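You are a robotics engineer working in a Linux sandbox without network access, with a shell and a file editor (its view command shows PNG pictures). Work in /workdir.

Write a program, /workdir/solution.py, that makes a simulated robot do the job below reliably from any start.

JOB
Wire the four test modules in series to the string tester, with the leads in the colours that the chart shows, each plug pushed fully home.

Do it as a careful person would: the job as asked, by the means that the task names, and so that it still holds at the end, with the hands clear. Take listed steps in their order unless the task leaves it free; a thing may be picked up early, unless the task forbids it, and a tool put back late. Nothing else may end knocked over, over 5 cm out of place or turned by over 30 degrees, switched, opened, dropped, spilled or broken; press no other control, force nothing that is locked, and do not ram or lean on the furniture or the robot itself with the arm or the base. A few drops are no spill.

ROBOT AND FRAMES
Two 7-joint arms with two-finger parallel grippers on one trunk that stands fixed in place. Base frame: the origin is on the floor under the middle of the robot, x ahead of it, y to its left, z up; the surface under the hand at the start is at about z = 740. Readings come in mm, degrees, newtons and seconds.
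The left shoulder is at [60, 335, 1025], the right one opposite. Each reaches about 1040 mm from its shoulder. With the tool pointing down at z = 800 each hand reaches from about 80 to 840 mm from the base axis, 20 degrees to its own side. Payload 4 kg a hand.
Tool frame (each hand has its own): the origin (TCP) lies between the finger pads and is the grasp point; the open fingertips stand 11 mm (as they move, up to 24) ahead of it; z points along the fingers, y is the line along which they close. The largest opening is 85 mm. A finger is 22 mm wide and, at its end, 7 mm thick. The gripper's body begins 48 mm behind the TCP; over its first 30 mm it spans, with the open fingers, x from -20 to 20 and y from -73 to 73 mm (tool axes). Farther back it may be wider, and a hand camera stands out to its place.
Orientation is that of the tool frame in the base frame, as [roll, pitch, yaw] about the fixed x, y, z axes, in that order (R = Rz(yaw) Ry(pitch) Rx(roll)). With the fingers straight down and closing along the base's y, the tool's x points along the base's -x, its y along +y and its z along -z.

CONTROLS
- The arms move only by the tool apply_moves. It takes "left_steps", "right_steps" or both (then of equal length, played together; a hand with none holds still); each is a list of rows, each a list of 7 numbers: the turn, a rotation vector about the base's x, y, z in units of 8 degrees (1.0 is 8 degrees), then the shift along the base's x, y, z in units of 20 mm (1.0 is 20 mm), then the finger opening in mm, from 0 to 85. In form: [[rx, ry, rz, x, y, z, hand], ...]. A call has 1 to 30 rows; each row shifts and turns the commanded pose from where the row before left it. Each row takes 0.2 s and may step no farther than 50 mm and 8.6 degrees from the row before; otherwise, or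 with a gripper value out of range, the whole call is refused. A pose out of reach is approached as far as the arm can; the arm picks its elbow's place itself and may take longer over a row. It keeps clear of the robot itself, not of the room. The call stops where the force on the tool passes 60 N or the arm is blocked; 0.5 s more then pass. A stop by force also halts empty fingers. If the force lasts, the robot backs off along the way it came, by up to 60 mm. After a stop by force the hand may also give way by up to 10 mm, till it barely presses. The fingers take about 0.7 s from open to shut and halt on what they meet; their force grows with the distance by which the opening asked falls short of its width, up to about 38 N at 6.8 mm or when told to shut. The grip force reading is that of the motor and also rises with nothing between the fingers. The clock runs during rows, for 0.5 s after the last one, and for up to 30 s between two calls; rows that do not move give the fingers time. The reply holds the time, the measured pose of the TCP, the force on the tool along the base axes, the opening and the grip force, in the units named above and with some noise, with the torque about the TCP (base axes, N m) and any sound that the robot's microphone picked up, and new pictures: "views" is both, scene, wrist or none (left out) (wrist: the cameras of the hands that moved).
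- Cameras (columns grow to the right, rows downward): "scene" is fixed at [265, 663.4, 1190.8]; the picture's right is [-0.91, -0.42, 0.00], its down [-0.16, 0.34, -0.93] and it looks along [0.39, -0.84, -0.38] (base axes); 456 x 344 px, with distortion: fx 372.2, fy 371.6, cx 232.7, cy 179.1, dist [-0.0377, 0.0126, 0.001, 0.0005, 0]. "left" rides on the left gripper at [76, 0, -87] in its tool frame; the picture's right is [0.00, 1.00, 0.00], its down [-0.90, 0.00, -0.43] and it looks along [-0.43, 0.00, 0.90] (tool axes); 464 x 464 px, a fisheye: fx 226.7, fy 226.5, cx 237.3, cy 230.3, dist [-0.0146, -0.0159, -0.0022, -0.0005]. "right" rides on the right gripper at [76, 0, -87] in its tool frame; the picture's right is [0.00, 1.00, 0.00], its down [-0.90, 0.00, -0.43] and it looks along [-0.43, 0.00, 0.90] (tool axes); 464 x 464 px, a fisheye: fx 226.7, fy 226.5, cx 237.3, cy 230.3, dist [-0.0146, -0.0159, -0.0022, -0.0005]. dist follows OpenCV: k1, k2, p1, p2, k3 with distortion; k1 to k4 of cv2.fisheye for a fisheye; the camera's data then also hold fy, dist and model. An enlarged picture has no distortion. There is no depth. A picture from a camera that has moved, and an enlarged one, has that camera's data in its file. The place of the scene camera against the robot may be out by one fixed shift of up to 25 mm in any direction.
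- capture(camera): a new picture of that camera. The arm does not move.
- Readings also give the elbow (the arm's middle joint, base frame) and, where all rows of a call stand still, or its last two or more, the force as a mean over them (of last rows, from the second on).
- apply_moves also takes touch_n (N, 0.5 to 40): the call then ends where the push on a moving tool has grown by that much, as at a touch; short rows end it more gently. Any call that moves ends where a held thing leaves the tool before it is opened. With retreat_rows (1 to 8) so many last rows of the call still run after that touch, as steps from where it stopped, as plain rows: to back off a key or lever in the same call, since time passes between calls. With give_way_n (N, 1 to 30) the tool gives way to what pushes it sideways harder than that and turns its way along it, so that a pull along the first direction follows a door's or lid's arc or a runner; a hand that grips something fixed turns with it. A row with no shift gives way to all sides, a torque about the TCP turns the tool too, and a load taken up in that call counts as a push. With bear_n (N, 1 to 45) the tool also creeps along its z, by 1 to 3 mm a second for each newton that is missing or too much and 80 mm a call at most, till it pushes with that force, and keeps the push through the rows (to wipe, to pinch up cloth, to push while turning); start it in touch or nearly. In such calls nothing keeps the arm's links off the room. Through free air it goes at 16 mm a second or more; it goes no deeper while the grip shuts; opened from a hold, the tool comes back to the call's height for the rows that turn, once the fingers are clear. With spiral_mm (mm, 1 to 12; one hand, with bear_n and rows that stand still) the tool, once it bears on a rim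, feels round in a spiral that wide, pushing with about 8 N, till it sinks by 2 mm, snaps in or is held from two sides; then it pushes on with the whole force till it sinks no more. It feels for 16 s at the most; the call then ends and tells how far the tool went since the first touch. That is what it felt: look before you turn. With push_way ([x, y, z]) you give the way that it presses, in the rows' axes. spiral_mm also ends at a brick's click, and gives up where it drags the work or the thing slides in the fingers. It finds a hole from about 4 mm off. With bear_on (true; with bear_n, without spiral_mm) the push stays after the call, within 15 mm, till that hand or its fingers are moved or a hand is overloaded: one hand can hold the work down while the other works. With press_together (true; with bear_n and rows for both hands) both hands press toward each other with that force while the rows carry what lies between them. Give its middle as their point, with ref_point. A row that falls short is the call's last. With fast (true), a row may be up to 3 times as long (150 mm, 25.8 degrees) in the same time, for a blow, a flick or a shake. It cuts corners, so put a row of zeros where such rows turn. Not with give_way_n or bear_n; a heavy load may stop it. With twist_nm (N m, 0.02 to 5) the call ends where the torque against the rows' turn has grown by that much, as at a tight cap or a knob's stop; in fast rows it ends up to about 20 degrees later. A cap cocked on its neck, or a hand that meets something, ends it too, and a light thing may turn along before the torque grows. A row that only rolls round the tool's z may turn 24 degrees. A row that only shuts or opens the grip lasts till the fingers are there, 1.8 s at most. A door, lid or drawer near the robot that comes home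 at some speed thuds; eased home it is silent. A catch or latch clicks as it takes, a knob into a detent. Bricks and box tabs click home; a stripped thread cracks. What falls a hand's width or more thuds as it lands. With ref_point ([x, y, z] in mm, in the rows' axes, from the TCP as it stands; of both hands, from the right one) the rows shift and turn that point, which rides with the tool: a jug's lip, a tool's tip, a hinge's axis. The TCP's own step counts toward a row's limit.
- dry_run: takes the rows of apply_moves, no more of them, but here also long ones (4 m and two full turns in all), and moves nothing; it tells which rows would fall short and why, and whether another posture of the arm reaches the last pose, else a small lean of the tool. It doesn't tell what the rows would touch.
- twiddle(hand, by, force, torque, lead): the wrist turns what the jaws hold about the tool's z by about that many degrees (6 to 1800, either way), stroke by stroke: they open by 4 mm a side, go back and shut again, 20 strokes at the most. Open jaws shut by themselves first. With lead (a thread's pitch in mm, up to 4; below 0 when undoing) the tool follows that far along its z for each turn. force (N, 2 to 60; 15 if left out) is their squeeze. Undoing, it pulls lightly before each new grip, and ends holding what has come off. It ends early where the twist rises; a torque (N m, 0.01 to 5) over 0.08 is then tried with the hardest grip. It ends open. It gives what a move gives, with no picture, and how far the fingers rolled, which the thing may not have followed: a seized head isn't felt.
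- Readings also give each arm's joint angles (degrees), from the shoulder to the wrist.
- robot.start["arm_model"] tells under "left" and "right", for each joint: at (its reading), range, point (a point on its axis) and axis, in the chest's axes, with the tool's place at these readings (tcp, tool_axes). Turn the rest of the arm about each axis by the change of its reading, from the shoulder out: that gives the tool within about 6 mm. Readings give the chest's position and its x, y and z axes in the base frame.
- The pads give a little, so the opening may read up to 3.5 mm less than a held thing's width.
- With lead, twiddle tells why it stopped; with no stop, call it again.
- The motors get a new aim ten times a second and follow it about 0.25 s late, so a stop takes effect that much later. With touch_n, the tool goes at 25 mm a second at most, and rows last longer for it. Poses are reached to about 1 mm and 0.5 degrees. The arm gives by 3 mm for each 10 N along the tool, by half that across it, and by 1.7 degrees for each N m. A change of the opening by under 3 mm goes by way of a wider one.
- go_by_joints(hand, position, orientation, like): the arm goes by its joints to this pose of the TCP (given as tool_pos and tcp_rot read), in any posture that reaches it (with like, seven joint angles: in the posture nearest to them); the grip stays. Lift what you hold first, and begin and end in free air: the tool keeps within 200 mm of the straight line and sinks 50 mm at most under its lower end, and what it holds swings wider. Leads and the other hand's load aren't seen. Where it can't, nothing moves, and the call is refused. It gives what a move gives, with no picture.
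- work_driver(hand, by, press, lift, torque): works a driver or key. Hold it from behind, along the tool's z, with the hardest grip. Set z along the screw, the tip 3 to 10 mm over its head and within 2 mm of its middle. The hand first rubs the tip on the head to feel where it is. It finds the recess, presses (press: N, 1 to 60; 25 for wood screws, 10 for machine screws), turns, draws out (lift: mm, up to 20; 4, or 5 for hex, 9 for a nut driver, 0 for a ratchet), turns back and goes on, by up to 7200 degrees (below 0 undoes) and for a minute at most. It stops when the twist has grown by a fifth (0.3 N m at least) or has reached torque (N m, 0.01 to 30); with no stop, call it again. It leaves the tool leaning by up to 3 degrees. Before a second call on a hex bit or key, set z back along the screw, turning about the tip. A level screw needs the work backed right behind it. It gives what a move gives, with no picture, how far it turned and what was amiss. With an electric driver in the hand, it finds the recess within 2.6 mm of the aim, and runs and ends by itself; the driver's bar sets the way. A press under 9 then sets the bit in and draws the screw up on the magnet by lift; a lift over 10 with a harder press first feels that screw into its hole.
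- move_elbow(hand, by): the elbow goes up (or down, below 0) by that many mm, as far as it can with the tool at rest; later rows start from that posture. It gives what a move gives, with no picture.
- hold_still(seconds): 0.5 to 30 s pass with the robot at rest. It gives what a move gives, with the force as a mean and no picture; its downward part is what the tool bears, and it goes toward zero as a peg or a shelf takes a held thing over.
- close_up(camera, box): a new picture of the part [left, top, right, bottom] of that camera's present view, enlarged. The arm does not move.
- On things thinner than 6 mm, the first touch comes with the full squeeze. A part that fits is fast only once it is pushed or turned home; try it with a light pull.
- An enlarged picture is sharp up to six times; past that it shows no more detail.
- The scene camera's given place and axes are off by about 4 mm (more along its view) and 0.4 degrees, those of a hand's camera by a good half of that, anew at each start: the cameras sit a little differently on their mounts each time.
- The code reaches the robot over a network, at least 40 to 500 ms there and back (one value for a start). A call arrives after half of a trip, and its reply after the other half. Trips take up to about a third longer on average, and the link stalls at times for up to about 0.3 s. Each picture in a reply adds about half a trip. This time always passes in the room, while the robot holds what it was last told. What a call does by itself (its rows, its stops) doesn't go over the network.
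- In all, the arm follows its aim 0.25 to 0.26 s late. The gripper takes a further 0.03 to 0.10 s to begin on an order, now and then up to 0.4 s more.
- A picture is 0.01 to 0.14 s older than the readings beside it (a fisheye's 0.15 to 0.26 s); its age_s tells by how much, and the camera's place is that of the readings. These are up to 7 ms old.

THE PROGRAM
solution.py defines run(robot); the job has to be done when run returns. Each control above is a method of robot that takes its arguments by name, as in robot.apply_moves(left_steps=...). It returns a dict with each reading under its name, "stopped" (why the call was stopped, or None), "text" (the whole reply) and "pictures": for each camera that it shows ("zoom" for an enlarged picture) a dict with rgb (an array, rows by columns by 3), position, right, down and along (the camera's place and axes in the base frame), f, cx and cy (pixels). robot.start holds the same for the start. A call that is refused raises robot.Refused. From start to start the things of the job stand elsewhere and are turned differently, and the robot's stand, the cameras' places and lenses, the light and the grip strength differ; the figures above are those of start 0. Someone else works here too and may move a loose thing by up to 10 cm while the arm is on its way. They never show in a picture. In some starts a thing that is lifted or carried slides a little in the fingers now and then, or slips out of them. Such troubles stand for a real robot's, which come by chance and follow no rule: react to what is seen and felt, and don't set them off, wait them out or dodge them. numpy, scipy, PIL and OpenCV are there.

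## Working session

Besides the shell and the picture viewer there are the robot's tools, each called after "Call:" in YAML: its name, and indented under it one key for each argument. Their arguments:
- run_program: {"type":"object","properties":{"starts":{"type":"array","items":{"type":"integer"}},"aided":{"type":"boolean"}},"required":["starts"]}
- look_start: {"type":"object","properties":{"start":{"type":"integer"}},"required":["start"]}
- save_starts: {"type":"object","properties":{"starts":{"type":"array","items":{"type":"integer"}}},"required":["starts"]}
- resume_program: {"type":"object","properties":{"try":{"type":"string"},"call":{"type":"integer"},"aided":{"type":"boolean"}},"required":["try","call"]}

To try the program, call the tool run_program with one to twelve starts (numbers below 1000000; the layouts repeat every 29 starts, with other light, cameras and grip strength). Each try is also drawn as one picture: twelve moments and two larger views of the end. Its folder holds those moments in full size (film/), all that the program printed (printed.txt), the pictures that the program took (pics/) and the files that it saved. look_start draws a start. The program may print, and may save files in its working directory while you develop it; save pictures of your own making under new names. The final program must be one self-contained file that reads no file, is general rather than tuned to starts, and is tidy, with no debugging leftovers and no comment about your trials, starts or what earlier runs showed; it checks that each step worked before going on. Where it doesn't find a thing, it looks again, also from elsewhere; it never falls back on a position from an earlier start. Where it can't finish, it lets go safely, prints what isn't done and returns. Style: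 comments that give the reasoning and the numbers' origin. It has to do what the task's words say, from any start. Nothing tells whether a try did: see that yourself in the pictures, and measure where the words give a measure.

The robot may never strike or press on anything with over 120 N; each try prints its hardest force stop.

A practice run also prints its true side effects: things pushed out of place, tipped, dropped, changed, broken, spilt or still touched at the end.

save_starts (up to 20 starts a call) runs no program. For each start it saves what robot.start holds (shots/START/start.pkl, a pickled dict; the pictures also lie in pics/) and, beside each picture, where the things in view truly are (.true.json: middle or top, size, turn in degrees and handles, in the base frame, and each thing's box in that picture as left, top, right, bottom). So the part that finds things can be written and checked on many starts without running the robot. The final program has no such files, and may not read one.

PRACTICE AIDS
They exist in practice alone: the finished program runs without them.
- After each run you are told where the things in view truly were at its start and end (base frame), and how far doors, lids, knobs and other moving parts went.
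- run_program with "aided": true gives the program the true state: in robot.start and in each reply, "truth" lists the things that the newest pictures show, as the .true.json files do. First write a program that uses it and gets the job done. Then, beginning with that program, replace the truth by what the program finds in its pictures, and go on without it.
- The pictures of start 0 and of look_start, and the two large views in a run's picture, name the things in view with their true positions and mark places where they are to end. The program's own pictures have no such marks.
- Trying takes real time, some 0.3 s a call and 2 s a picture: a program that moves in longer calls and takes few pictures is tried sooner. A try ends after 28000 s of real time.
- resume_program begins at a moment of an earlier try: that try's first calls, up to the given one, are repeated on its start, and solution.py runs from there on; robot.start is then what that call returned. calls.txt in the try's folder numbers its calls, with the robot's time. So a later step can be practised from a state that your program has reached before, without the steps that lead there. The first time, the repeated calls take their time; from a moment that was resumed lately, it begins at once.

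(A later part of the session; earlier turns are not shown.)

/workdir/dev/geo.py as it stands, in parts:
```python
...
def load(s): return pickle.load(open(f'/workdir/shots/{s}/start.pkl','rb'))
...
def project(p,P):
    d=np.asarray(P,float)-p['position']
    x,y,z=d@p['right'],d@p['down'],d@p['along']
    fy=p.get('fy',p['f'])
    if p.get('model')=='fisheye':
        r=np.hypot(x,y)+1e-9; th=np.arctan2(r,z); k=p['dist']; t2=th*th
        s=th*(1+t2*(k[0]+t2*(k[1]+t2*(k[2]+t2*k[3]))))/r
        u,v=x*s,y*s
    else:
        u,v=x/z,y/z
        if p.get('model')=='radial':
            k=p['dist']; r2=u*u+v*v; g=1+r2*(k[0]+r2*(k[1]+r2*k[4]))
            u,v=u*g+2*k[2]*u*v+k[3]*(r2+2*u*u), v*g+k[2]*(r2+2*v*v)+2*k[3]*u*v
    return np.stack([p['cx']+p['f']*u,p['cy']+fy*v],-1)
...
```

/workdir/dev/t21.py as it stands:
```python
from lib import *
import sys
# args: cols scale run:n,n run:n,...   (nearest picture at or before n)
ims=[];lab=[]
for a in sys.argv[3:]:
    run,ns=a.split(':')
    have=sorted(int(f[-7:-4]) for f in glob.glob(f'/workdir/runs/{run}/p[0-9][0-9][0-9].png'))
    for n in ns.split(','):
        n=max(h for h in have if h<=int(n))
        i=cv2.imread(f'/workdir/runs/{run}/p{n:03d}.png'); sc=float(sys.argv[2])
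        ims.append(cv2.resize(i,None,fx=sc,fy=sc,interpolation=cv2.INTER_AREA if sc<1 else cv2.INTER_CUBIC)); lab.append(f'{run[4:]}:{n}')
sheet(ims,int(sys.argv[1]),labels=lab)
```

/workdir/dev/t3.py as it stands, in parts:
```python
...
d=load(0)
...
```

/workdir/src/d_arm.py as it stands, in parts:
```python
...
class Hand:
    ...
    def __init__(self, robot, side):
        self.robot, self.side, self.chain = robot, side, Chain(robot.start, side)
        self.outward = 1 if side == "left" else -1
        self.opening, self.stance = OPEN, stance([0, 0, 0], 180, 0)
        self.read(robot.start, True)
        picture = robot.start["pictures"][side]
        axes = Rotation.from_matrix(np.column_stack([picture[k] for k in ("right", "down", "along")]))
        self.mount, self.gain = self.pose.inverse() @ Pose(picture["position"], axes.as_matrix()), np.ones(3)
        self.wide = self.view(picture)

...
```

Call:
run_program:
  starts: [30,33,37,39,40,42,43,44]
  aided: true

```text
start 30: the program ran to its end; ended at 549 s after 368 calls; force stops 0; side effects: none; picture: runs/019_start30/film.png
truly, at the start (base frame, mm): black tester lead middle [579.0, 202.0, 743.0]; black banana plug middle [540.0, 323.0, 747.0], turned 167.0 degrees; black banana plug middle [575.0, 347.0, 747.0], turned 80.0 degrees; red tester lead middle [549.0, -162.0, 743.0]; red banana plug middle [507.0, -301.0, 747.0], turned 127.0 degrees; red banana plug middle [548.0, -307.0, 747.0], turned 36.0 degrees; blue link lead middle [666.0, 122.0, 743.0]; blue banana plug middle [604.0, 226.0, 747.0], turned 171.0 degrees; blue banana plug middle [642.0, 243.0, 747.0], turned 157.0 degrees; blue link lead middle [619.0, -94.0, 743.0]; blue banana plug middle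 [628.0, 28.0, 747.0], turned 149.0 degrees; blue banana plug middle [669.0, 18.0, 747.0], turned 146.0 degrees; blue link lead middle [617.0, -212.0, 744.0]; blue banana plug middle [589.0, -331.0, 747.0], turned 164.0 degrees; blue banana plug middle [631.0, -333.0, 747.0], turned 161.0 degrees; corner cap middle [567.0, -550.0, 747.0], turned 4.0 degrees
truly, at the end (base frame, mm): black tester lead middle [742.0, 141.0, 807.0]; black banana plug middle [748.0, 20.0, 790.0], turned 3.0 degrees; black banana plug middle [748.0, 265.0, 790.0], turned -2.0 degrees; red tester lead middle [728.0, -120.0, 804.0]; red banana plug middle [748.0, -275.0, 790.0], turned -180.0 degrees; red banana plug middle [748.0, -30.0, 789.0], turned 178.0 degrees; blue link lead middle [736.0, 196.0, 818.0]; blue banana plug middle [748.0, 175.0, 790.0], turned 0.0 degrees; blue banana plug middle [748.0, 315.0, 790.0], turned -67.0 degrees; blue link lead middle [735.0, -29.0, 810.0]; blue banana plug middle [748.0, -135.0, 790.0], turned -1.0 degrees; blue banana plug middle [748.0, 125.0, 790.0], turned -160.0 degrees; blue link lead middle [736.0, -215.0, 802.0]; blue banana plug middle [748.0, -325.0, 790.0], turned 178.0 degrees; blue banana plug middle [748.0, -184.0, 790.0], turned -178.0 degrees; corner cap middle [567.0, -550.0, 747.0], turned 4.0 degrees
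aside
aside
real 664

start 33: the program ran to its end; ended at 646 s after 402 calls; force stops 0; side effects: none; picture: runs/019_start33/film.png
truly, at the start (base frame, mm): black tester lead middle [550.0, 148.0, 743.0]; black banana plug middle [461.0, 260.0, 747.0], turned 36.0 degrees; black banana plug middle [495.0, 282.0, 747.0], turned 42.0 degrees; red tester lead middle [525.0, -224.0, 743.0]; red banana plug middle [491.0, -365.0, 747.0], turned 127.0 degrees; red banana plug middle [533.0, -369.0, 747.0], turned 54.0 degrees; blue link lead middle [568.0, 123.0, 745.0]; blue banana plug middle [567.0, 246.0, 747.0], turned -91.0 degrees; blue banana plug middle [608.0, 238.0, 747.0], turned 28.0 degrees; blue link lead middle [600.0, -36.0, 743.0]; blue banana plug middle [597.0, 89.0, 747.0], turned 15.0 degrees; blue banana plug middle [638.0, 76.0, 747.0], turned 144.0 degrees; blue link lead middle [557.0, -203.0, 758.0]; blue banana plug middle [557.0, -321.0, 747.0], turned -178.0 degrees; blue banana plug middle [593.0, -318.0, 747.0], turned -157.0 degrees
truly, at the end (base frame, mm): black tester lead middle [675.0, 135.0, 796.0]; black banana plug middle [698.0, 265.0, 790.0], turned 87.0 degrees; black banana plug middle [698.0, 20.0, 790.0], turned -18.0 degrees; red tester lead middle [684.0, -118.0, 799.0]; red banana plug middle [698.0, -275.0, 790.0], turned 179.0 degrees; red banana plug middle [698.0, -30.0, 790.0], turned -179.0 degrees; blue link lead middle [690.0, 189.0, 807.0]; blue banana plug middle [698.0, 315.0, 790.0], turned 2.0 degrees; blue banana plug middle [698.0, 175.0, 790.0], turned 0.0 degrees; blue link lead middle [659.0, -128.0, 776.0]; blue banana plug middle [698.0, -135.0, 790.0], turned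 -1.0 degrees; blue banana plug middle [631.0, 22.0, 748.0], turned -173.0 degrees; blue link lead middle [681.0, -223.0, 802.0]; blue banana plug middle [698.0, -324.0, 790.0], turned 153.0 degrees; blue banana plug middle [698.0, -185.0, 789.0], turned 179.0 degrees; corner cap middle [517.0, -550.0, 747.0], turned 4.0 degrees
drag
drag
drag
drag
drag
drag
drag
drag
drag
drag
drag
drag
Stopped, as trying again did not help.  Not done: blue plug in module 2 +
real 645

start 37: the program ran to its end; ended at 418 s after 284 calls; force stops 0; side effects: none; picture: runs/019_start37/film.png
truly, at the start (base frame, mm): black tester lead middle [550.0, 217.0, 744.0]; black banana plug middle [474.0, 338.0, 747.0], turned -161.0 degrees; black banana plug middle [511.0, 356.0, 747.0], turned -165.0 degrees; red tester lead middle [553.0, 18.0, 744.0]; red banana plug middle [487.0, -110.0, 747.0], turned 153.0 degrees; red banana plug middle [526.0, -124.0, 747.0], turned 160.0 degrees; blue link lead middle [589.0, 275.0, 745.0]; blue banana plug middle [577.0, 388.0, 747.0], turned 130.0 degrees; blue banana plug middle [617.0, 377.0, 747.0], turned 7.0 degrees; blue link lead middle [620.0, 71.0, 745.0]; blue banana plug middle [561.0, 174.0, 748.0], turned -69.0 degrees; blue banana plug middle [600.0, 193.0, 747.0], turned 164.0 degrees; blue link lead middle [434.0, -158.0, 743.0]; blue banana plug middle [492.0, -265.0, 747.0], turned -164.0 degrees; blue banana plug middle [525.0, -239.0, 747.0], turned -162.0 degrees
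truly, at the end (base frame, mm): black tester lead middle [695.0, 187.0, 820.0]; black banana plug middle [698.0, 365.0, 790.0], turned -2.0 degrees; black banana plug middle [698.0, 120.0, 790.0], turned -20.0 degrees; red tester lead middle [691.0, 0.0, 808.0]; red banana plug middle [698.0, -175.0, 790.0], turned -179.0 degrees; red banana plug middle [698.0, 70.0, 790.0], turned 178.0 degrees; blue link lead middle [717.0, 298.0, 827.0]; blue banana plug middle [698.0, 415.0, 790.0], turned 2.0 degrees; blue banana plug middle [698.0, 275.0, 790.0], turned -1.0 degrees; blue link lead middle [687.0, 94.0, 810.0]; blue banana plug middle [698.0, 225.0, 790.0], turned -88.0 degrees; blue banana plug middle [698.0, -35.0, 790.0], turned -89.0 degrees; blue link lead middle [686.0, -123.0, 805.0]; blue banana plug middle [698.0, -225.0, 790.0], turned 91.0 degrees; blue banana plug middle [698.0, -85.0, 790.0], turned -178.0 degrees; corner cap middle [517.0, -450.0, 747.0], turned 4.0 degrees
real 579

start 39: the program ran to its end; ended at 406 s after 275 calls; force stops 0; side effects: none; picture: runs/019_start39/film.png
truly, at the start (base frame, mm): black tester lead middle [492.0, 124.0, 744.0]; black banana plug middle [501.0, 272.0, 747.0], turned -3.0 degrees; black banana plug middle [543.0, 256.0, 747.0], turned 1.0 degrees; red tester lead middle [552.0, 24.0, 746.0]; red banana plug middle [553.0, -119.0, 747.0], turned -61.0 degrees; red banana plug middle [606.0, -107.0, 747.0], turned 20.0 degrees; blue link lead middle [634.0, 304.0, 743.0]; blue banana plug middle [580.0, 413.0, 747.0], turned 160.0 degrees; blue banana plug middle [620.0, 425.0, 747.0], turned 91.0 degrees; blue link lead middle [620.0, -31.0, 748.0]; blue banana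 plug middle [634.0, 90.0, 747.0], turned 142.0 degrees; blue banana plug middle [674.0, 77.0, 747.0], turned 143.0 degrees; blue link lead middle [657.0, -133.0, 743.0]; blue banana plug middle [587.0, -230.0, 747.0], turned 114.0 degrees; blue banana plug middle [621.0, -251.0, 747.0], turned 27.0 degrees
truly, at the end (base frame, mm): black tester lead middle [724.0, 191.0, 810.0]; black banana plug middle [748.0, 365.0, 790.0], turned 2.0 degrees; black banana plug middle [748.0, 120.0, 790.0], turned -21.0 degrees; red tester lead middle [726.0, 7.0, 816.0]; red banana plug middle [748.0, -175.0, 789.0], turned -179.0 degrees; red banana plug middle [748.0, 70.0, 790.0], turned -180.0 degrees; blue link lead middle [740.0, 312.0, 807.0]; blue banana plug middle [748.0, 415.0, 790.0], turned 87.0 degrees; blue banana plug middle [748.0, 275.0, 790.0], turned 0.0 degrees; blue link lead middle [738.0, 71.0, 815.0]; blue banana plug middle [748.0, 225.0, 790.0], turned 24.0 degrees; blue banana plug middle [748.0, -35.0, 790.0], turned -3.0 degrees; blue link lead middle [732.0, -123.0, 799.0]; blue banana plug middle [748.0, -224.0, 790.0], turned 158.0 degrees; blue banana plug middle [748.0, -85.0, 790.0], turned -180.0 degrees; corner cap middle [567.0, -450.0, 747.0], turned 4.0 degrees
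real 430

start 40: the program ran to its end; ended at 745 s after 440 calls; force stops 1, the hardest at 76 N; side effects: none; picture: runs/019_start40/film.png
truly, at the start (base frame, mm): black tester lead middle [554.0, 89.0, 743.0]; black banana plug middle [522.0, 231.0, 747.0], turned 21.0 degrees; black banana plug middle [562.0, 232.0, 747.0], turned 16.0 degrees; red tester lead middle [545.0, -138.0, 743.0]; red banana plug middle [553.0, -282.0, 747.0], turned 146.0 degrees; red banana plug middle [594.0, -274.0, 747.0], turned 100.0 degrees; blue link lead middle [602.0, 144.0, 744.0]; blue banana plug middle [624.0, 266.0, 747.0], turned 153.0 degrees; blue banana plug middle [661.0, 249.0, 747.0], turned 143.0 degrees; blue link lead middle [666.0, -101.0, 743.0]; blue banana plug middle [625.0, 14.0, 747.0], turned 153.0 degrees; blue banana plug middle [666.0, 21.0, 747.0], turned 85.0 degrees; blue link lead middle [610.0, -251.0, 744.0]; blue banana plug middle [563.0, -362.0, 747.0], turned 117.0 degrees; blue banana plug middle [604.0, -372.0, 747.0], turned 116.0 degrees
truly, at the end (base frame, mm): black tester lead middle [722.0, 137.0, 823.0]; black banana plug middle [748.0, 265.0, 790.0], turned -4.0 degrees; black banana plug middle [748.0, 20.0, 790.0], turned 0.0 degrees; red tester lead middle [720.0, -121.0, 801.0]; red banana plug middle [748.0, -275.0, 790.0], turned 179.0 degrees; red banana plug middle [748.0, -30.0, 790.0], turned 178.0 degrees; blue link lead middle [754.0, 200.0, 819.0]; blue banana plug middle [748.0, 315.0, 790.0], turned 9.0 degrees; blue banana plug middle [748.0, 175.0, 790.0], turned 1.0 degrees; blue link lead middle [729.0, -10.0, 802.0]; blue banana plug middle [748.0, -135.0, 790.0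], turned -2.0 degrees; blue banana plug middle [748.0, 126.0, 791.0], turned -3.0 degrees; blue link lead middle [736.0, -216.0, 800.0]; blue banana plug middle [748.0, -325.0, 790.0], turned 115.0 degrees; blue banana plug middle [748.0, -185.0, 790.0], turned -176.0 degrees; corner cap middle [567.0, -550.0, 747.0], turned 4.0 degrees
aside
Trying again: the right hand was stopped: stopped in row 5 (right hand): the held thing left the tool; the commanded pose is now the measured one
Trying again: the plug is no longer where it was seen
Trying again: the plug is no longer where it was seen
Trying again: the plug is no longer where it was seen
aside
real 824

start 42: the program ran to its end; ended at 587 s after 401 calls; force stops 0; side effects: none; picture: runs/019_start42/film.png
truly, at the start (base frame, mm): black tester lead middle [536.0, 215.0, 745.0]; black banana plug middle [471.0, 349.0, 747.0], turned -170.0 degrees; black banana plug middle [525.0, 355.0, 747.0], turned -111.0 degrees; red tester lead middle [469.0, -54.0, 743.0]; red banana plug middle [501.0, -195.0, 747.0], turned 161.0 degrees; red banana plug middle [540.0, -180.0, 747.0], turned 61.0 degrees; blue link lead middle [557.0, 262.0, 744.0]; blue banana plug middle [574.0, 383.0, 747.0], turned 156.0 degrees; blue banana plug middle [615.0, 369.0, 747.0], turned 145.0 degrees; blue link lead middle [573.0, -67.0, 743.0]; blue banana plug middle [544.0, 51.0, 747.0], turned 147.0 degrees; blue banana plug middle [586.0, 54.0, 747.0], turned 82.0 degrees; blue link lead middle [650.0, -163.0, 761.0]; blue banana plug middle [588.0, -258.0, 747.0], turned 137.0 degrees; blue banana plug middle [624.0, -280.0, 747.0], turned 125.0 degrees
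truly, at the end (base frame, mm): black tester lead middle [691.0, 174.0, 804.0]; black banana plug middle [698.0, 315.0, 790.0], turned 0.0 degrees; black banana plug middle [698.0, 70.0, 790.0], turned 0.0 degrees; red tester lead middle [679.0, -73.0, 803.0]; red banana plug middle [698.0, -225.0, 790.0], turned 178.0 degrees; red banana plug middle [698.0, 20.0, 789.0], turned 179.0 degrees; blue link lead middle [688.0, 253.0, 815.0]; blue banana plug middle [698.0, 225.0, 790.0], turned -179.0 degrees; blue banana plug middle [698.0, 365.0, 790.0], turned -179.0 degrees; blue link lead middle [689.0, 25.0, 814.0]; blue banana plug middle [698.0, -85.0, 790.0], turned -1.0 degrees; blue banana plug middle [698.0, 175.0, 790.0], turned -90.0 degrees; blue link lead middle [688.0, -171.0, 805.0]; blue banana plug middle [698.0, -275.0, 790.0], turned 158.0 degrees; blue banana plug middle [698.0, -135.0, 790.0], turned -161.0 degrees; corner cap middle [517.0, -500.0, 747.0], turned 4.0 degrees
Trying again: there is no room for the fingers
drag
drag
drag
drag
drag
aside
aside
real 588

start 43: the program ran to its end; ended at 480 s after 260 calls; force stops 0; side effects: none; picture: runs/019_start43/film.png
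truly, at the start (base frame, mm): black tester lead middle [485.0, 39.0, 743.0]; black banana plug middle [499.0, 183.0, 747.0], turned 30.0 degrees; black banana plug middle [540.0, 172.0, 747.0], turned -103.0 degrees; red tester lead middle [431.0, -101.0, 742.0]; red banana plug middle [467.0, -241.0, 747.0], turned -165.0 degrees; red banana plug middle [510.0, -222.0, 747.0], turned -169.0 degrees; blue link lead middle [540.0, 189.0, 743.0]; blue banana plug middle [537.0, 312.0, 747.0], turned 117.0 degrees; blue banana plug middle [578.0, 305.0, 747.0], turned 125.0 degrees; blue link lead middle [606.0, -119.0, 743.0]; blue banana plug middle [586.0, 2.0, 747.0], turned 143.0 degrees; blue banana plug middle [628.0, 1.0, 747.0], turned 75.0 degrees; blue link lead middle [448.0, -227.0, 744.0]; blue banana plug middle [508.0, -332.0, 747.0], turned -156.0 degrees; blue banana plug middle [540.0, -308.0, 747.0], turned -150.0 degrees
truly, at the end (base frame, mm): black tester lead middle [670.0, 39.0, 779.0]; black banana plug middle [698.0, 20.0, 789.0], turned 1.0 degrees; black banana plug middle [639.0, 223.0, 748.0], turned 172.0 degrees; red tester lead middle [440.0, -99.0, 742.0]; red banana plug middle [499.0, -230.0, 747.0], turned -172.0 degrees; red banana plug middle [511.0, -222.0, 747.0], turned -175.0 degrees; blue link lead middle [675.0, 215.0, 796.0]; blue banana plug middle [698.0, 315.0, 790.0], turned 1.0 degrees; blue banana plug middle [698.0, 175.0, 790.0], turned 0.0 degrees; blue link lead middle [694.0, -23.0, 811.0]; blue banana plug middle [698.0, 125.0, 790.0], turned -19.0 degrees; blue banana plug middle [698.0, -135.0, 790.0], turned -2.0 degrees; blue link lead middle [684.0, -223.0, 804.0]; blue banana plug middle [698.0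, -325.0, 790.0], turned 92.0 degrees; blue banana plug middle [698.0, -185.0, 789.0], turned 180.0 degrees; corner cap middle [517.0, -550.0, 747.0], turned 4.0 degrees
Trying again: the fingers shut on nothing
Trying again: the next plug was not found
drag
Trying again: the next plug was not found
Trying again: the next plug was not found
Trying again: there is no room for the fingers
Trying again: the next plug was not found
Trying again: the next plug was not found
Trying again: the next plug was not found
Trying again: the next plug was not found
Stopped, as trying again did not help.  Not done: black plug in module 1 -, red plug in tester +, red plug in module 4 +
real 453

start 44: the program ran to its end; ended at 476 s after 263 calls; force stops 0; side effects: none; picture: runs/019_start44/film.png
truly, at the start (base frame, mm): black tester lead middle [559.0, 58.0, 743.0]; black banana plug middle [541.0, 201.0, 747.0], turned 39.0 degrees; black banana plug middle [583.0, 200.0, 747.0], turned 137.0 degrees; red tester lead middle [496.0, -146.0, 744.0]; red banana plug middle [527.0, -287.0, 747.0], turned -68.0 degrees; red banana plug middle [567.0, -273.0, 747.0], turned -69.0 degrees; blue link lead middle [624.0, 137.0, 743.0]; blue banana plug middle [617.0, 259.0, 747.0], turned 137.0 degrees; blue banana plug middle [658.0, 254.0, 747.0], turned 69.0 degrees; blue link lead middle [535.0, -191.0, 743.0]; blue banana plug middle [594.0, -84.0, 747.0], turned 105.0 degrees; blue banana plug middle [627.0, -110.0, 747.0], turned 93.0 degrees; blue link lead middle [579.0, -322.0, 743.0]; blue banana plug middle [498.0, -416.0, 747.0], turned 62.0 degrees; blue banana plug middle [538.0, -432.0, 747.0], turned 118.0 degrees
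truly, at the end (base frame, mm): black tester lead middle [731.0, 11.0, 798.0]; black banana plug middle [748.0, 165.0, 790.0], turned 0.0 degrees; black banana plug middle [748.0, -80.0, 790.0], turned 1.0 degrees; red tester lead middle [731.0, -223.0, 803.0]; red banana plug middle [748.0, -375.0, 789.0], turned -180.0 degrees; red banana plug middle [748.0, -130.0, 790.0], turned 180.0 degrees; blue link lead middle [735.0, 113.0, 805.0]; blue banana plug middle [748.0, 215.0, 789.0], turned 91.0 degrees; blue banana plug middle [748.0, 75.0, 790.0], turned -1.0 degrees; blue link lead middle [740.0, -120.0, 819.0]; blue banana plug middle [748.0, 25.0, 790.0], turned 89.0 degrees; blue banana plug middle [748.0, -235.0, 790.0], turned 0.0 degrees; blue link lead middle [737.0, -322.0, 800.0]; blue banana plug middle [748.0, -425.0, 790.0], turned 92.0 degrees; blue banana plug middle [748.0, -285.0, 790.0], turned -179.0 degrees; corner cap middle [567.0, -650.0, 747.0], turned 4.0 degrees
real 466
```

```bash
cd /workdir; cat > dev/lg.sh <<'E'
#!/bin/bash
# lg.sh RUN FROM TO [pattern]
awk -v a=$2 -v b=$3 '{n=substr($0,2,3)+0; if(n>=a&&n<=b)print}' /workdir/runs/$1/dbg.txt | grep -E "${4:-NEXT|plan |ASIDE|DRAG|PRINT|push |CABLE|SWEEP|picked|force on the tool passed|out of reach|left the|heard: [^s]|joints}" | sed 's/; the commanded.*//; s/ *[0-9]*s *[0-9]*r\]/]/; s/tilt.*F/F/' | cut -c1-${W:-150}
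E
chmod +x dev/lg.sh; echo 33; dev/lg.sh 019_start33 150 402 "NEXT|plan |ASIDE|DRAG|PRINT" | head -40; echo 43; dev/lg.sh 019_start43 130 260 "survey|NEXT|measure|plan |ASIDE|DRAG|PRINT" | head -50
```

```text
33
[167] NEXT blue[ 582.8 -285.2  747.2] b-113 p0 s0.89 err[-0.2  0.8 -0.8] module 4 - clutter 0.00
[168]   plan module 4 - right 66 0 [ 586. -277.  768.  428.   24.] 
[186] NEXT blue[655.9 139.  747.2] b68 p0 s0.87 err[ 0.9 -3.  -1.8] module 3 - clutter 0.49
[187]   plan module 3 - NONE blue[655.6 141.1 747.2] b70 p-0 s0.91 err[ 0.6 -0.9 -1.8]
[187]   plan module 2 + NONE blue[655.6 141.1 747.2] b70 p-0 s0.91 err[ 0.6 -0.9 -1.8]
[188]   plan module 3 - NONE blue[657.3  88.6 752.8] b83 p8 s0.83 err[-1.7  1.6  5.8]
[188]   plan module 2 + NONE blue[657.3  88.6 752.8] b83 p8 s0.83 err[-1.7  1.6  5.8]
[199]   DRAG blue[654.9 141.5 749.4] b67 p-8 s0.84 err[2.9 9.5 1.4] -> blue[583.8 141.5 749.4] b67 p-8 s0.00 err[-68.2   9.5   1.4]
[203] NEXT blue[649.6 122.5 747.2] b-119 p0 s0.71 err[-2.4 -9.5 -0.8] module 2 + clutter 0.61
[204]   plan module 2 + NONE blue[651.3 125.5 747.7] b-119 p0 s0.73 err[-0.7 -6.5 -0.3]
[204]   plan module 3 - NONE blue[651.3 125.5 747.7] b-119 p0 s0.73 err[-0.7 -6.5 -0.3]
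[205]   plan module 2 + NONE blue[659.6  87.7 747.2] b78 p0 s1.00 err[ 1.6 -0.3  0.2]
[205]   plan module 3 - NONE blue[659.6  87.7 747.2] b78 p0 s1.00 err[ 1.6 -0.3  0.2]
[216]   DRAG blue[658.7  88.  747.2] b78 p0 s0.95 err[ 1.7 -2.   0.2] -> blue[583.5  88.  747.2] b78 p0 s0.00 err[-27.5 -40.    0.2]
[220] NEXT blue[611.6 128.4 747.2] b54 p0 s0.87 err[0.6 0.4 0.2] module 3 - clutter 0.00
[221]   plan module 3 - right 66 0 [605. 120. 768. 234.  24.] repose
[242] NEXT blue[643.2  27.3 747.2] b92 p0 s0.91 err[ 1.2 -1.7 -0.8] module 2 + clutter 0.16
[243]   plan module 2 + NONE blue[642.6  28.1 747.2] b92 p0 s1.00 err[ 0.6 -0.9 -0.8]
[254]   DRAG blue[642.2  28.6 747.5] b92 p-0 s0.86 err[-2.8  1.6 -0.5] -> blue[583.1  28.6 747.5] b92 p-0 s0.00 err[-61.9   1.6  -0.5]
[258] NEXT blue[646.3  26.2 747.2] b93 p0 s0.89 err[ 1.3 -0.8 -0.8] module 2 + clutter 0.39
[259]   plan module 2 + NONE blue[646.1  25.8 747.2] b92 p0 s1.00 err[ 1.1 -1.2 -0.8]
[270]   DRAG blue[644.8  27.4 747.2] b92 p0 s0.95 err[ 4.8  1.4 -0.8] -> blue[583.   27.4 747.2] b92 p0 s0.00 err[-57.    1.4  -0.8]
[274] NEXT blue[641.2  25.3 747.2] b93 p0 s0.94 err[ 1.2 -0.7 -0.8] module 2 + clutter 0.00
[286]   DRAG blue[640.2  26.2 747.5] b93 p-0 s1.00 err[ 3.2  0.2 -0.5] -> blue[583.   26.2 747.5] b93 p-0 s0.00 err[-54.    0.2  -0.5]
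[289] NEXT blue[638.3  23.8 747.2] b96 p0 s0.94 err[ 1.3 -2.2 -0.8] module 2 + clutter 0.11
[301]   DRAG blue[637.2  25.8 747.6] b96 p-0 s0.95 err[-0.8  0.8 -0.4] -> blue[582.9  25.7 747.6] b96 p-0 s0.00 err[-55.1   0.7  -0.4]
[305] NEXT blue[639.1  24.2 747.2] b95 p0 s0.89 err[ 1.1 -0.8 -0.8] module 2 + clutter 0.25
[317]   DRAG blue[637.7  24.7 747.2] b94 p0 s0.99 err[ 0.7  0.7 -0.8] -> blue[583.   24.7 747.2] b94 p0 s0.00 err[-54.    0.7  -0.8]
[321] NEXT blue[638.1  23.6 747.2] b95 p0 s0.93 err[ 1.1 -0.4 -0.8] module 2 + clutter 0.00
[333]   DRAG blue[637.   24.4 747.4] b95 p-0 s0.93 err[-6.   1.4 -0.6] -> blue[582.9  24.4 747.4] b95 p-0 s0.00 err[-60.1   1.4  -0.6]
[336] NEXT blue[643.3  23.1 747.2] b92 p0 s0.90 err[ 0.3  0.1 -0.8] module 2 + clutter 0.35
[348]   DRAG blue[642.8  23.3 747.5] b92 p-0 s1.00 err[-1.2  0.3 -0.5] -> blue[583.1  23.3 747.5] b92 p-0 s0.00 err[-60.9   0.3  -0.5]
[352] NEXT blue[644.9  21.9 747.2] b91 p0 s0.86 err[ 0.9 -1.1 -0.8] module 2 + clutter 0.28
[364]   DRAG blue[644.   22.8 747.3] b91 p-0 s0.99 err[ 5.   0.8 -0.7] -> blue[583.1  22.8 747.3] b91 p-0 s0.00 err[-55.9   0.8  -0.7]
[368] NEXT blue[639.9  21.6 747.2] b91 p0 s0.94 err[ 0.9 -0.4 -0.8] module 2 + clutter 0.00
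[380]   DRAG blue[638.9  22.5 747.5] b92 p-0 s0.99 err[ 2.9 -0.5 -0.5] -> blue[583.1  22.5 747.5] b92 p-0 s0.00 err[-52.9  -0.5  -0.5]
[383] NEXT blue[637.3  21.3 747.2] b93 p0 s0.93 err[ 1.3 -1.7 -0.8] module 2 + clutter 0.08
[395]   DRAG blue[636.4  22.6 747.7] b93 p-0 s0.99 err[ 5.4  0.6 -0.3] -> blue[583.   22.6 747.7] b93 p-0 s0.00 err[-48.    0.6  -0.3]
[399] PRINT Stopped, as trying again did not help.  Not done: blue plug in module 2 +
43
[133]   measure 2 blue[585.5   1.6 747.6] b91 p0 s0.97 err[-0.5 -0.4  0.6]
[147]    >> apply_moves the left tool went since the first touch: [-0.6, 0.0, -7.6] | heard: snap | stopped in row 3 (left hand): it sank and bears ag
[155]   measure 1 black[647.7 218.2 759.4] b56 p-22 s0.68 err[-3.3 -0.8 12.4]
[155] survey black[501.2 184.2 747.4] b76 p0 s0.85 err[2.2 1.2 0.4]; black[647.7 218.2 759.4] b56 p-22 s0.68 err[-3.3 -0.8 12.4]; red[ 500.  -229.   7
[155] NEXT black[501.2 184.2 747.4] b76 p0 s0.85 err[2.2 1.2 0.4] tester - clutter 0.00
[156]   measure 1 black[499.4 183.2 747.4] b76 p-0 s0.92 err[0.4 0.2 0.4]
[156]   plan tester - left 66 0 [497. 174. 768. 256.  24.] repose
[161]   measure 2 black[499.4 183.3 747.3] b76 p-0 s0.90 err[0.4 0.3 0.3]
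[169]    >> apply_moves the left tool went since the first touch: [0.0, 0.0, -7.8] | heard: snap | stopped in row 3 (left hand): it sank and bears aga
[177]   measure 1 black[645.6 218.8 767.4] b55 p-22 s0.62 err[-5.4 -0.2 20.4]
[177] survey black[645.6 218.8 767.4] b55 p-22 s0.62 err[-5.4 -0.2 20.4]; red[ 510.9 -221.4  747.4] b-67 p0 s0.79 err[-0.1  0.6  0.4]; red[ 499.5 -228
[177] NEXT black[645.6 218.8 767.4] b55 p-22 s0.62 err[-5.4 -0.2 20.4] module 1 - clutter 0.45
[177]   plan module 1 - NONE black[645.6 218.8 767.4] b55 p-22 s0.62 err[-5.4 -0.2 20.4]
[179]   measure 2 black[650.2 218.9 749.4] b61 p-2 s0.55 err[-0.8 -0.1  2.4]
[186] PRINT Trying again: the fingers shut on nothing
[191]   measure 1 black[403.6 133.2 748. ] b-90 p0 s0.33 err[-239.4  -89.8    1. ]
[192]   measure 1 black[ 403.5 -147.6  748. ] b90 p0 s0.33 err[-294.5 -167.6  -41. ]
[193]   measure 1 black[632.4 211.2 770.5] b17 p-65 s0.48 err[-10.6 -11.8  23.5]
[194]   measure 1 black[ 403.7 -209.9  748. ] b-90 p-0 s0.34 err[-294.3 -229.9  -41. ]
[195]   measure 1 black[402.8 207.4 748.5] b90 p-0 s0.33 err[-240.2  -15.6    1.5]
[195] survey red[ 511.5 -221.5  747.4] b-65 p0 s0.80 err[0.5 0.5 0.4]; red[ 500.6 -229.4  747.4] b-62 p0 s0.78 err[1.6 0.6 0.4]
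[195] NEXT
[195] PRINT Trying again: the next plug was not found
[199] survey black[645.4 215.2 747.4] b78 p0 s0.68 err[ 2.4 -7.8  0.4]; red[ 511.7 -221.3  747.4] b-66 p0 s0.78 err[0.7 0.7 0.4]; red[ 500.4 -228.8  7
[199] NEXT black[645.4 215.2 747.4] b78 p0 s0.68 err[ 2.4 -7.8  0.4] module 1 - clutter 0.01
[200]   measure 1 black[639.6 217.4 767.8] b74 p-41 s0.51 err[-3.4 -5.6 20.8]
[200]   plan module 1 - NONE black[639.6 217.4 767.8] b74 p-41 s0.51 err[-3.4 -5.6 20.8]
[202]   measure 2 black[642.7 219.  747.5] b83 p0 s0.51 err[-0.3 -4.   0.5]
[210]   DRAG black[642.7 219.  747.5] b83 p0 s0.51 err[ 3.7 -4.  -0.5] -> black[583.  219.  747.5] b83 p0 s0.00 err[-56.   -4.   -0.5]
[213] survey black[640.8 212.6 747.4] b76 p0 s0.66 err[  1.8 -10.4  -0.6]; red[ 500.2 -229.1  747.4] b-63 p0 s0.81 err[1.2 0.9 0.4]; red[ 511.2 -221.6
[213] NEXT black[640.8 212.6 747.4] b76 p0 s0.66 err[  1.8 -10.4  -0.6] module 1 - clutter 0.09
[214]   measure 1 black[633.5 216.  766.2] b68 p-38 s0.44 err[-5.5 -7.  18.2]
[214] PRINT Trying again: the next plug was not found
[219]   measure 1 black[633.8 202.  747.4] b-116 p-0 s0.44 err[ -5.2 -21.   -0.6]
[220]   measure 1 black[403.5 132.5 748. ] b-90 p0 s0.32 err[-235.5  -90.5   -0. ]
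[221]   measure 1 black[ 402.9 -209.9  747.5] b-90 p-0 s0.32 err[-295.1 -229.9  -41.5]
[222]   measure 1 black[403.6 204.1 748. ] b90 p-0 s0.33 err[-235.4  -18.9   -0. ]
[223]   measure 1 black[ 402.4 -150.7  748. ] b90 p0 s0.34 err[-295.6 -170.7  -41. ]
[223] survey red[ 511.1 -221.2  747.4] b-66 p0 s0.78 err[0.1 0.8 0.4]; red[ 499.9 -227.9  747.4] b-62 p0 s0.78 err[0.9 2.1 0.4]
[223] NEXT
[223] PRINT Trying again: the next plug was not found
[227] survey black[636.7 207.1 747.4] b-117 p0 s0.69 err[ -2.3 -15.9  -0.6]; red[ 511.9 -221.9  747.4] b-66 p0 s0.77 err[0.9 0.1 0.4]; red[ 500.6 -229
[227] NEXT black[636.7 207.1 747.4] b-117 p0 s0.69 err[ -2.3 -15.9  -0.6] module 1 - clutter 0.13
[228]   measure 1 black[630.1 210.7 807.3] b75 p-39 s0.54 err[ -8.9 -12.3  59.3]
[228]   plan module 1 - left 66 0 [632. 217. 832. 255. -15.] 
[232]   measure 2 black[637.6 212.2 758.6] b-111 p-61 s0.39 err[ -1.4 -10.8  10.6]
[232]   measure 1 black[637.8 212.6 763.6] b72 p-55 s0.58 err[ -1.2 -10.4  15.6]
[234] PRINT Trying again: there is no room for the fingers
[237] survey black[641.1 212.4 747.4] b77 p0 s0.71 err[  2.1 -10.6  -0.6]; red[ 499.5 -227.9  747.4] b-63 p0 s0.80 err[0.5 2.1 0.4]; red[ 510.9 -221.4
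[237] NEXT black[641.1 212.4 747.4] b77 p0 s0.71 err[  2.1 -10.6  -0.6] module 1 - clutter 0.04
```

```bash
cd /workdir/dev; python3 t21.py 4 0.85 019_start33:187,245,261,277 019_start43:24,153,179,202; ./lg.sh 019_start33 245 272 ">>|bear"; W=200 ./lg.sh 019_start40 0 450 "ASIDE|DRAG|PRINT|passed|left the|heard: [^s]|push False|CABLE|60 N|blocked"
```

```text
[250]    >> apply_moves stopped in row 1 (left hand): the force on the tool changed by as much as was asked
[251]    bear from [642.3  26.7 779.5]
[266]    >> apply_moves stopped in row 1 (left hand): the force on the tool changed by as much as was asked
[267]    bear from [644.7  26.5 779.7]
[142]   ASIDE blue[684.7  19.  746.4] b107 p0 s1.00 err[35.7 21.  -1.6] -> blue[643.1   1.7 746.4] b90 p0 s0.00 err[-5.9  3.7 -1.6]
[148]   CABLE module 2 + [0.29 0.96]
[162]   CABLE module 2 + [-0.79  0.61]
[168]   CABLE module 2 + [0.32 0.95]
[174]   CABLE module 2 + [-0.58  0.81]
[177]   push False off [ 0.2  -0.14  1.61] F [0.1, -2.1, 8.4] w 14.0 
[185]   CABLE module 2 + [-0.44 -0.9 ]
[201]    >> apply_moves stopped in row 5 (right hand): the held thing left the tool
[203] PRINT Trying again: the right hand was stopped: stopped in row 5 (right hand): the held thing left the tool
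[212] PRINT Trying again: the plug is no longer where it was seen
[220] PRINT Trying again: the plug is no longer where it was seen
[229] PRINT Trying again: the plug is no longer where it was seen
[243]    >> apply_moves heard: pop
[246]   ASIDE blue[746.9 124.5 788.5] b-152 p-86 s0.61 err[ -1.1 -50.5  -1.5] -> blue[636.9 124.5 746.4] b-92 p0 s0.00 err[-8.1 30.5 -0.6]
[251]   CABLE module 2 + [-0.38  0.92]
[274]    >> apply_moves stopped in row 9 (left hand): the force on the tool passed its limit at 76 N (the readings are from after the stop)
[393]    >> apply_moves heard: pop
```

View /workdir/view/a.png

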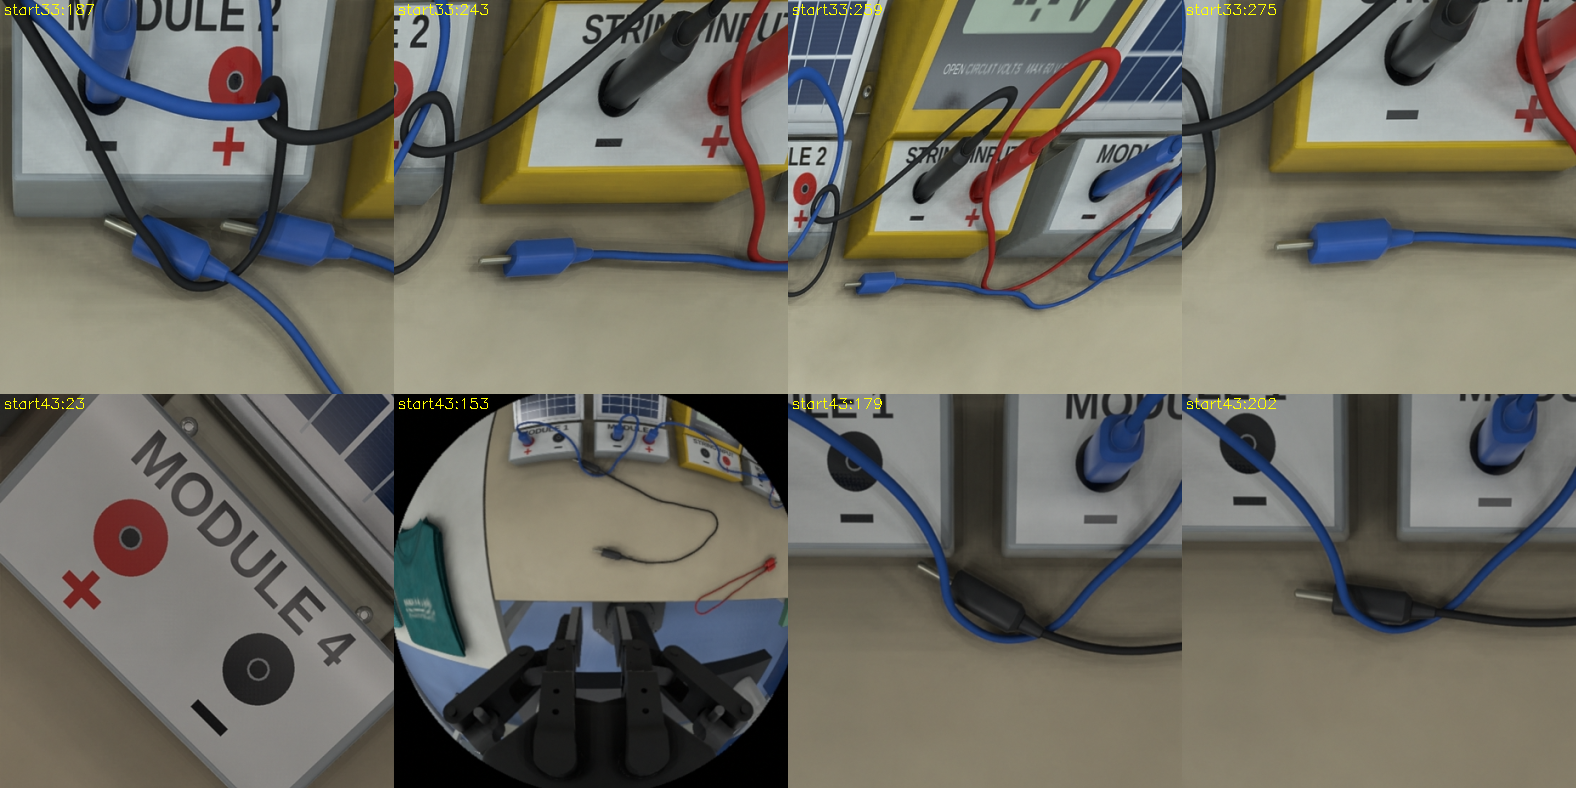

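```bash
cd /workdir/dev; sed -n 28,50p geo.py; cat > t23.py <<'E'
from geo import *
import sys
ims=[]
for s in map(int,sys.argv[1].split(',')):
    st=load(s); xs=np.arange(790,390,-1.9); ys=np.arange(500,-500,-1.9)
    P=np.stack(np.broadcast_arrays(xs[:,None],ys[None,:],744.),-1)
    out=np.zeros(P.shape,np.uint8); best=np.full(P.shape[:2],-1.)
    for c in ('left','right'):
        p=st['pictures'][c]; p={k:(np.array(v) if isinstance(v,list) else v) for k,v in p.items()}
        uv=project(p,P).astype(np.float32); d=P-p['position']
        x,y,z=d@p['right'],d@p['down'],d@p['along']
        ok=(y<0.1*z+0.5*np.maximum(0,abs(x)-0.7*z))&(np.hypot(x,y)<1.7*z)
        q=-d[...,2]/np.linalg.norm(d,axis=-1)+ok
        im=cv2.remap(p['rgb'][:,:,::-1].copy(),uv[...,0],uv[...,1],cv2.INTER_CUBIC)
        m=q>best; out[m]=im[m]; best[m]=q[m]
    cv2.putText(out,str(s),(3,14),0,0.5,(0,255,255),1); ims.append(out)
while len(ims)%3: ims.append(0*out)
cv2.imwrite('/workdir/view/a.png',np.vstack([np.hstack(ims[i:i+3]) for i in range(0,len(ims),3)]))
E
python3 t23.py 1,4,7,8,10,11,12,13,14,15,16,17,18,19,20
```

```text
    return np.stack([p['cx']+p['f']*u,p['cy']+fy*v],-1)
def topdown(p,z,x0=330,x1=900,y0=-550,y1=550,res=1.0):
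    xs=np.arange(x1,x0,-res); ys=np.arange(y1,y0,-res)
    X,Y=np.meshgrid(xs,ys,indexing='ij')
    uv=project(p,np.stack([X,Y,np.full_like(X,z)],-1)).astype(np.float32)
    return cv2.remap(p['rgb'],uv[...,0],uv[...,1],cv2.INTER_CUBIC)
```

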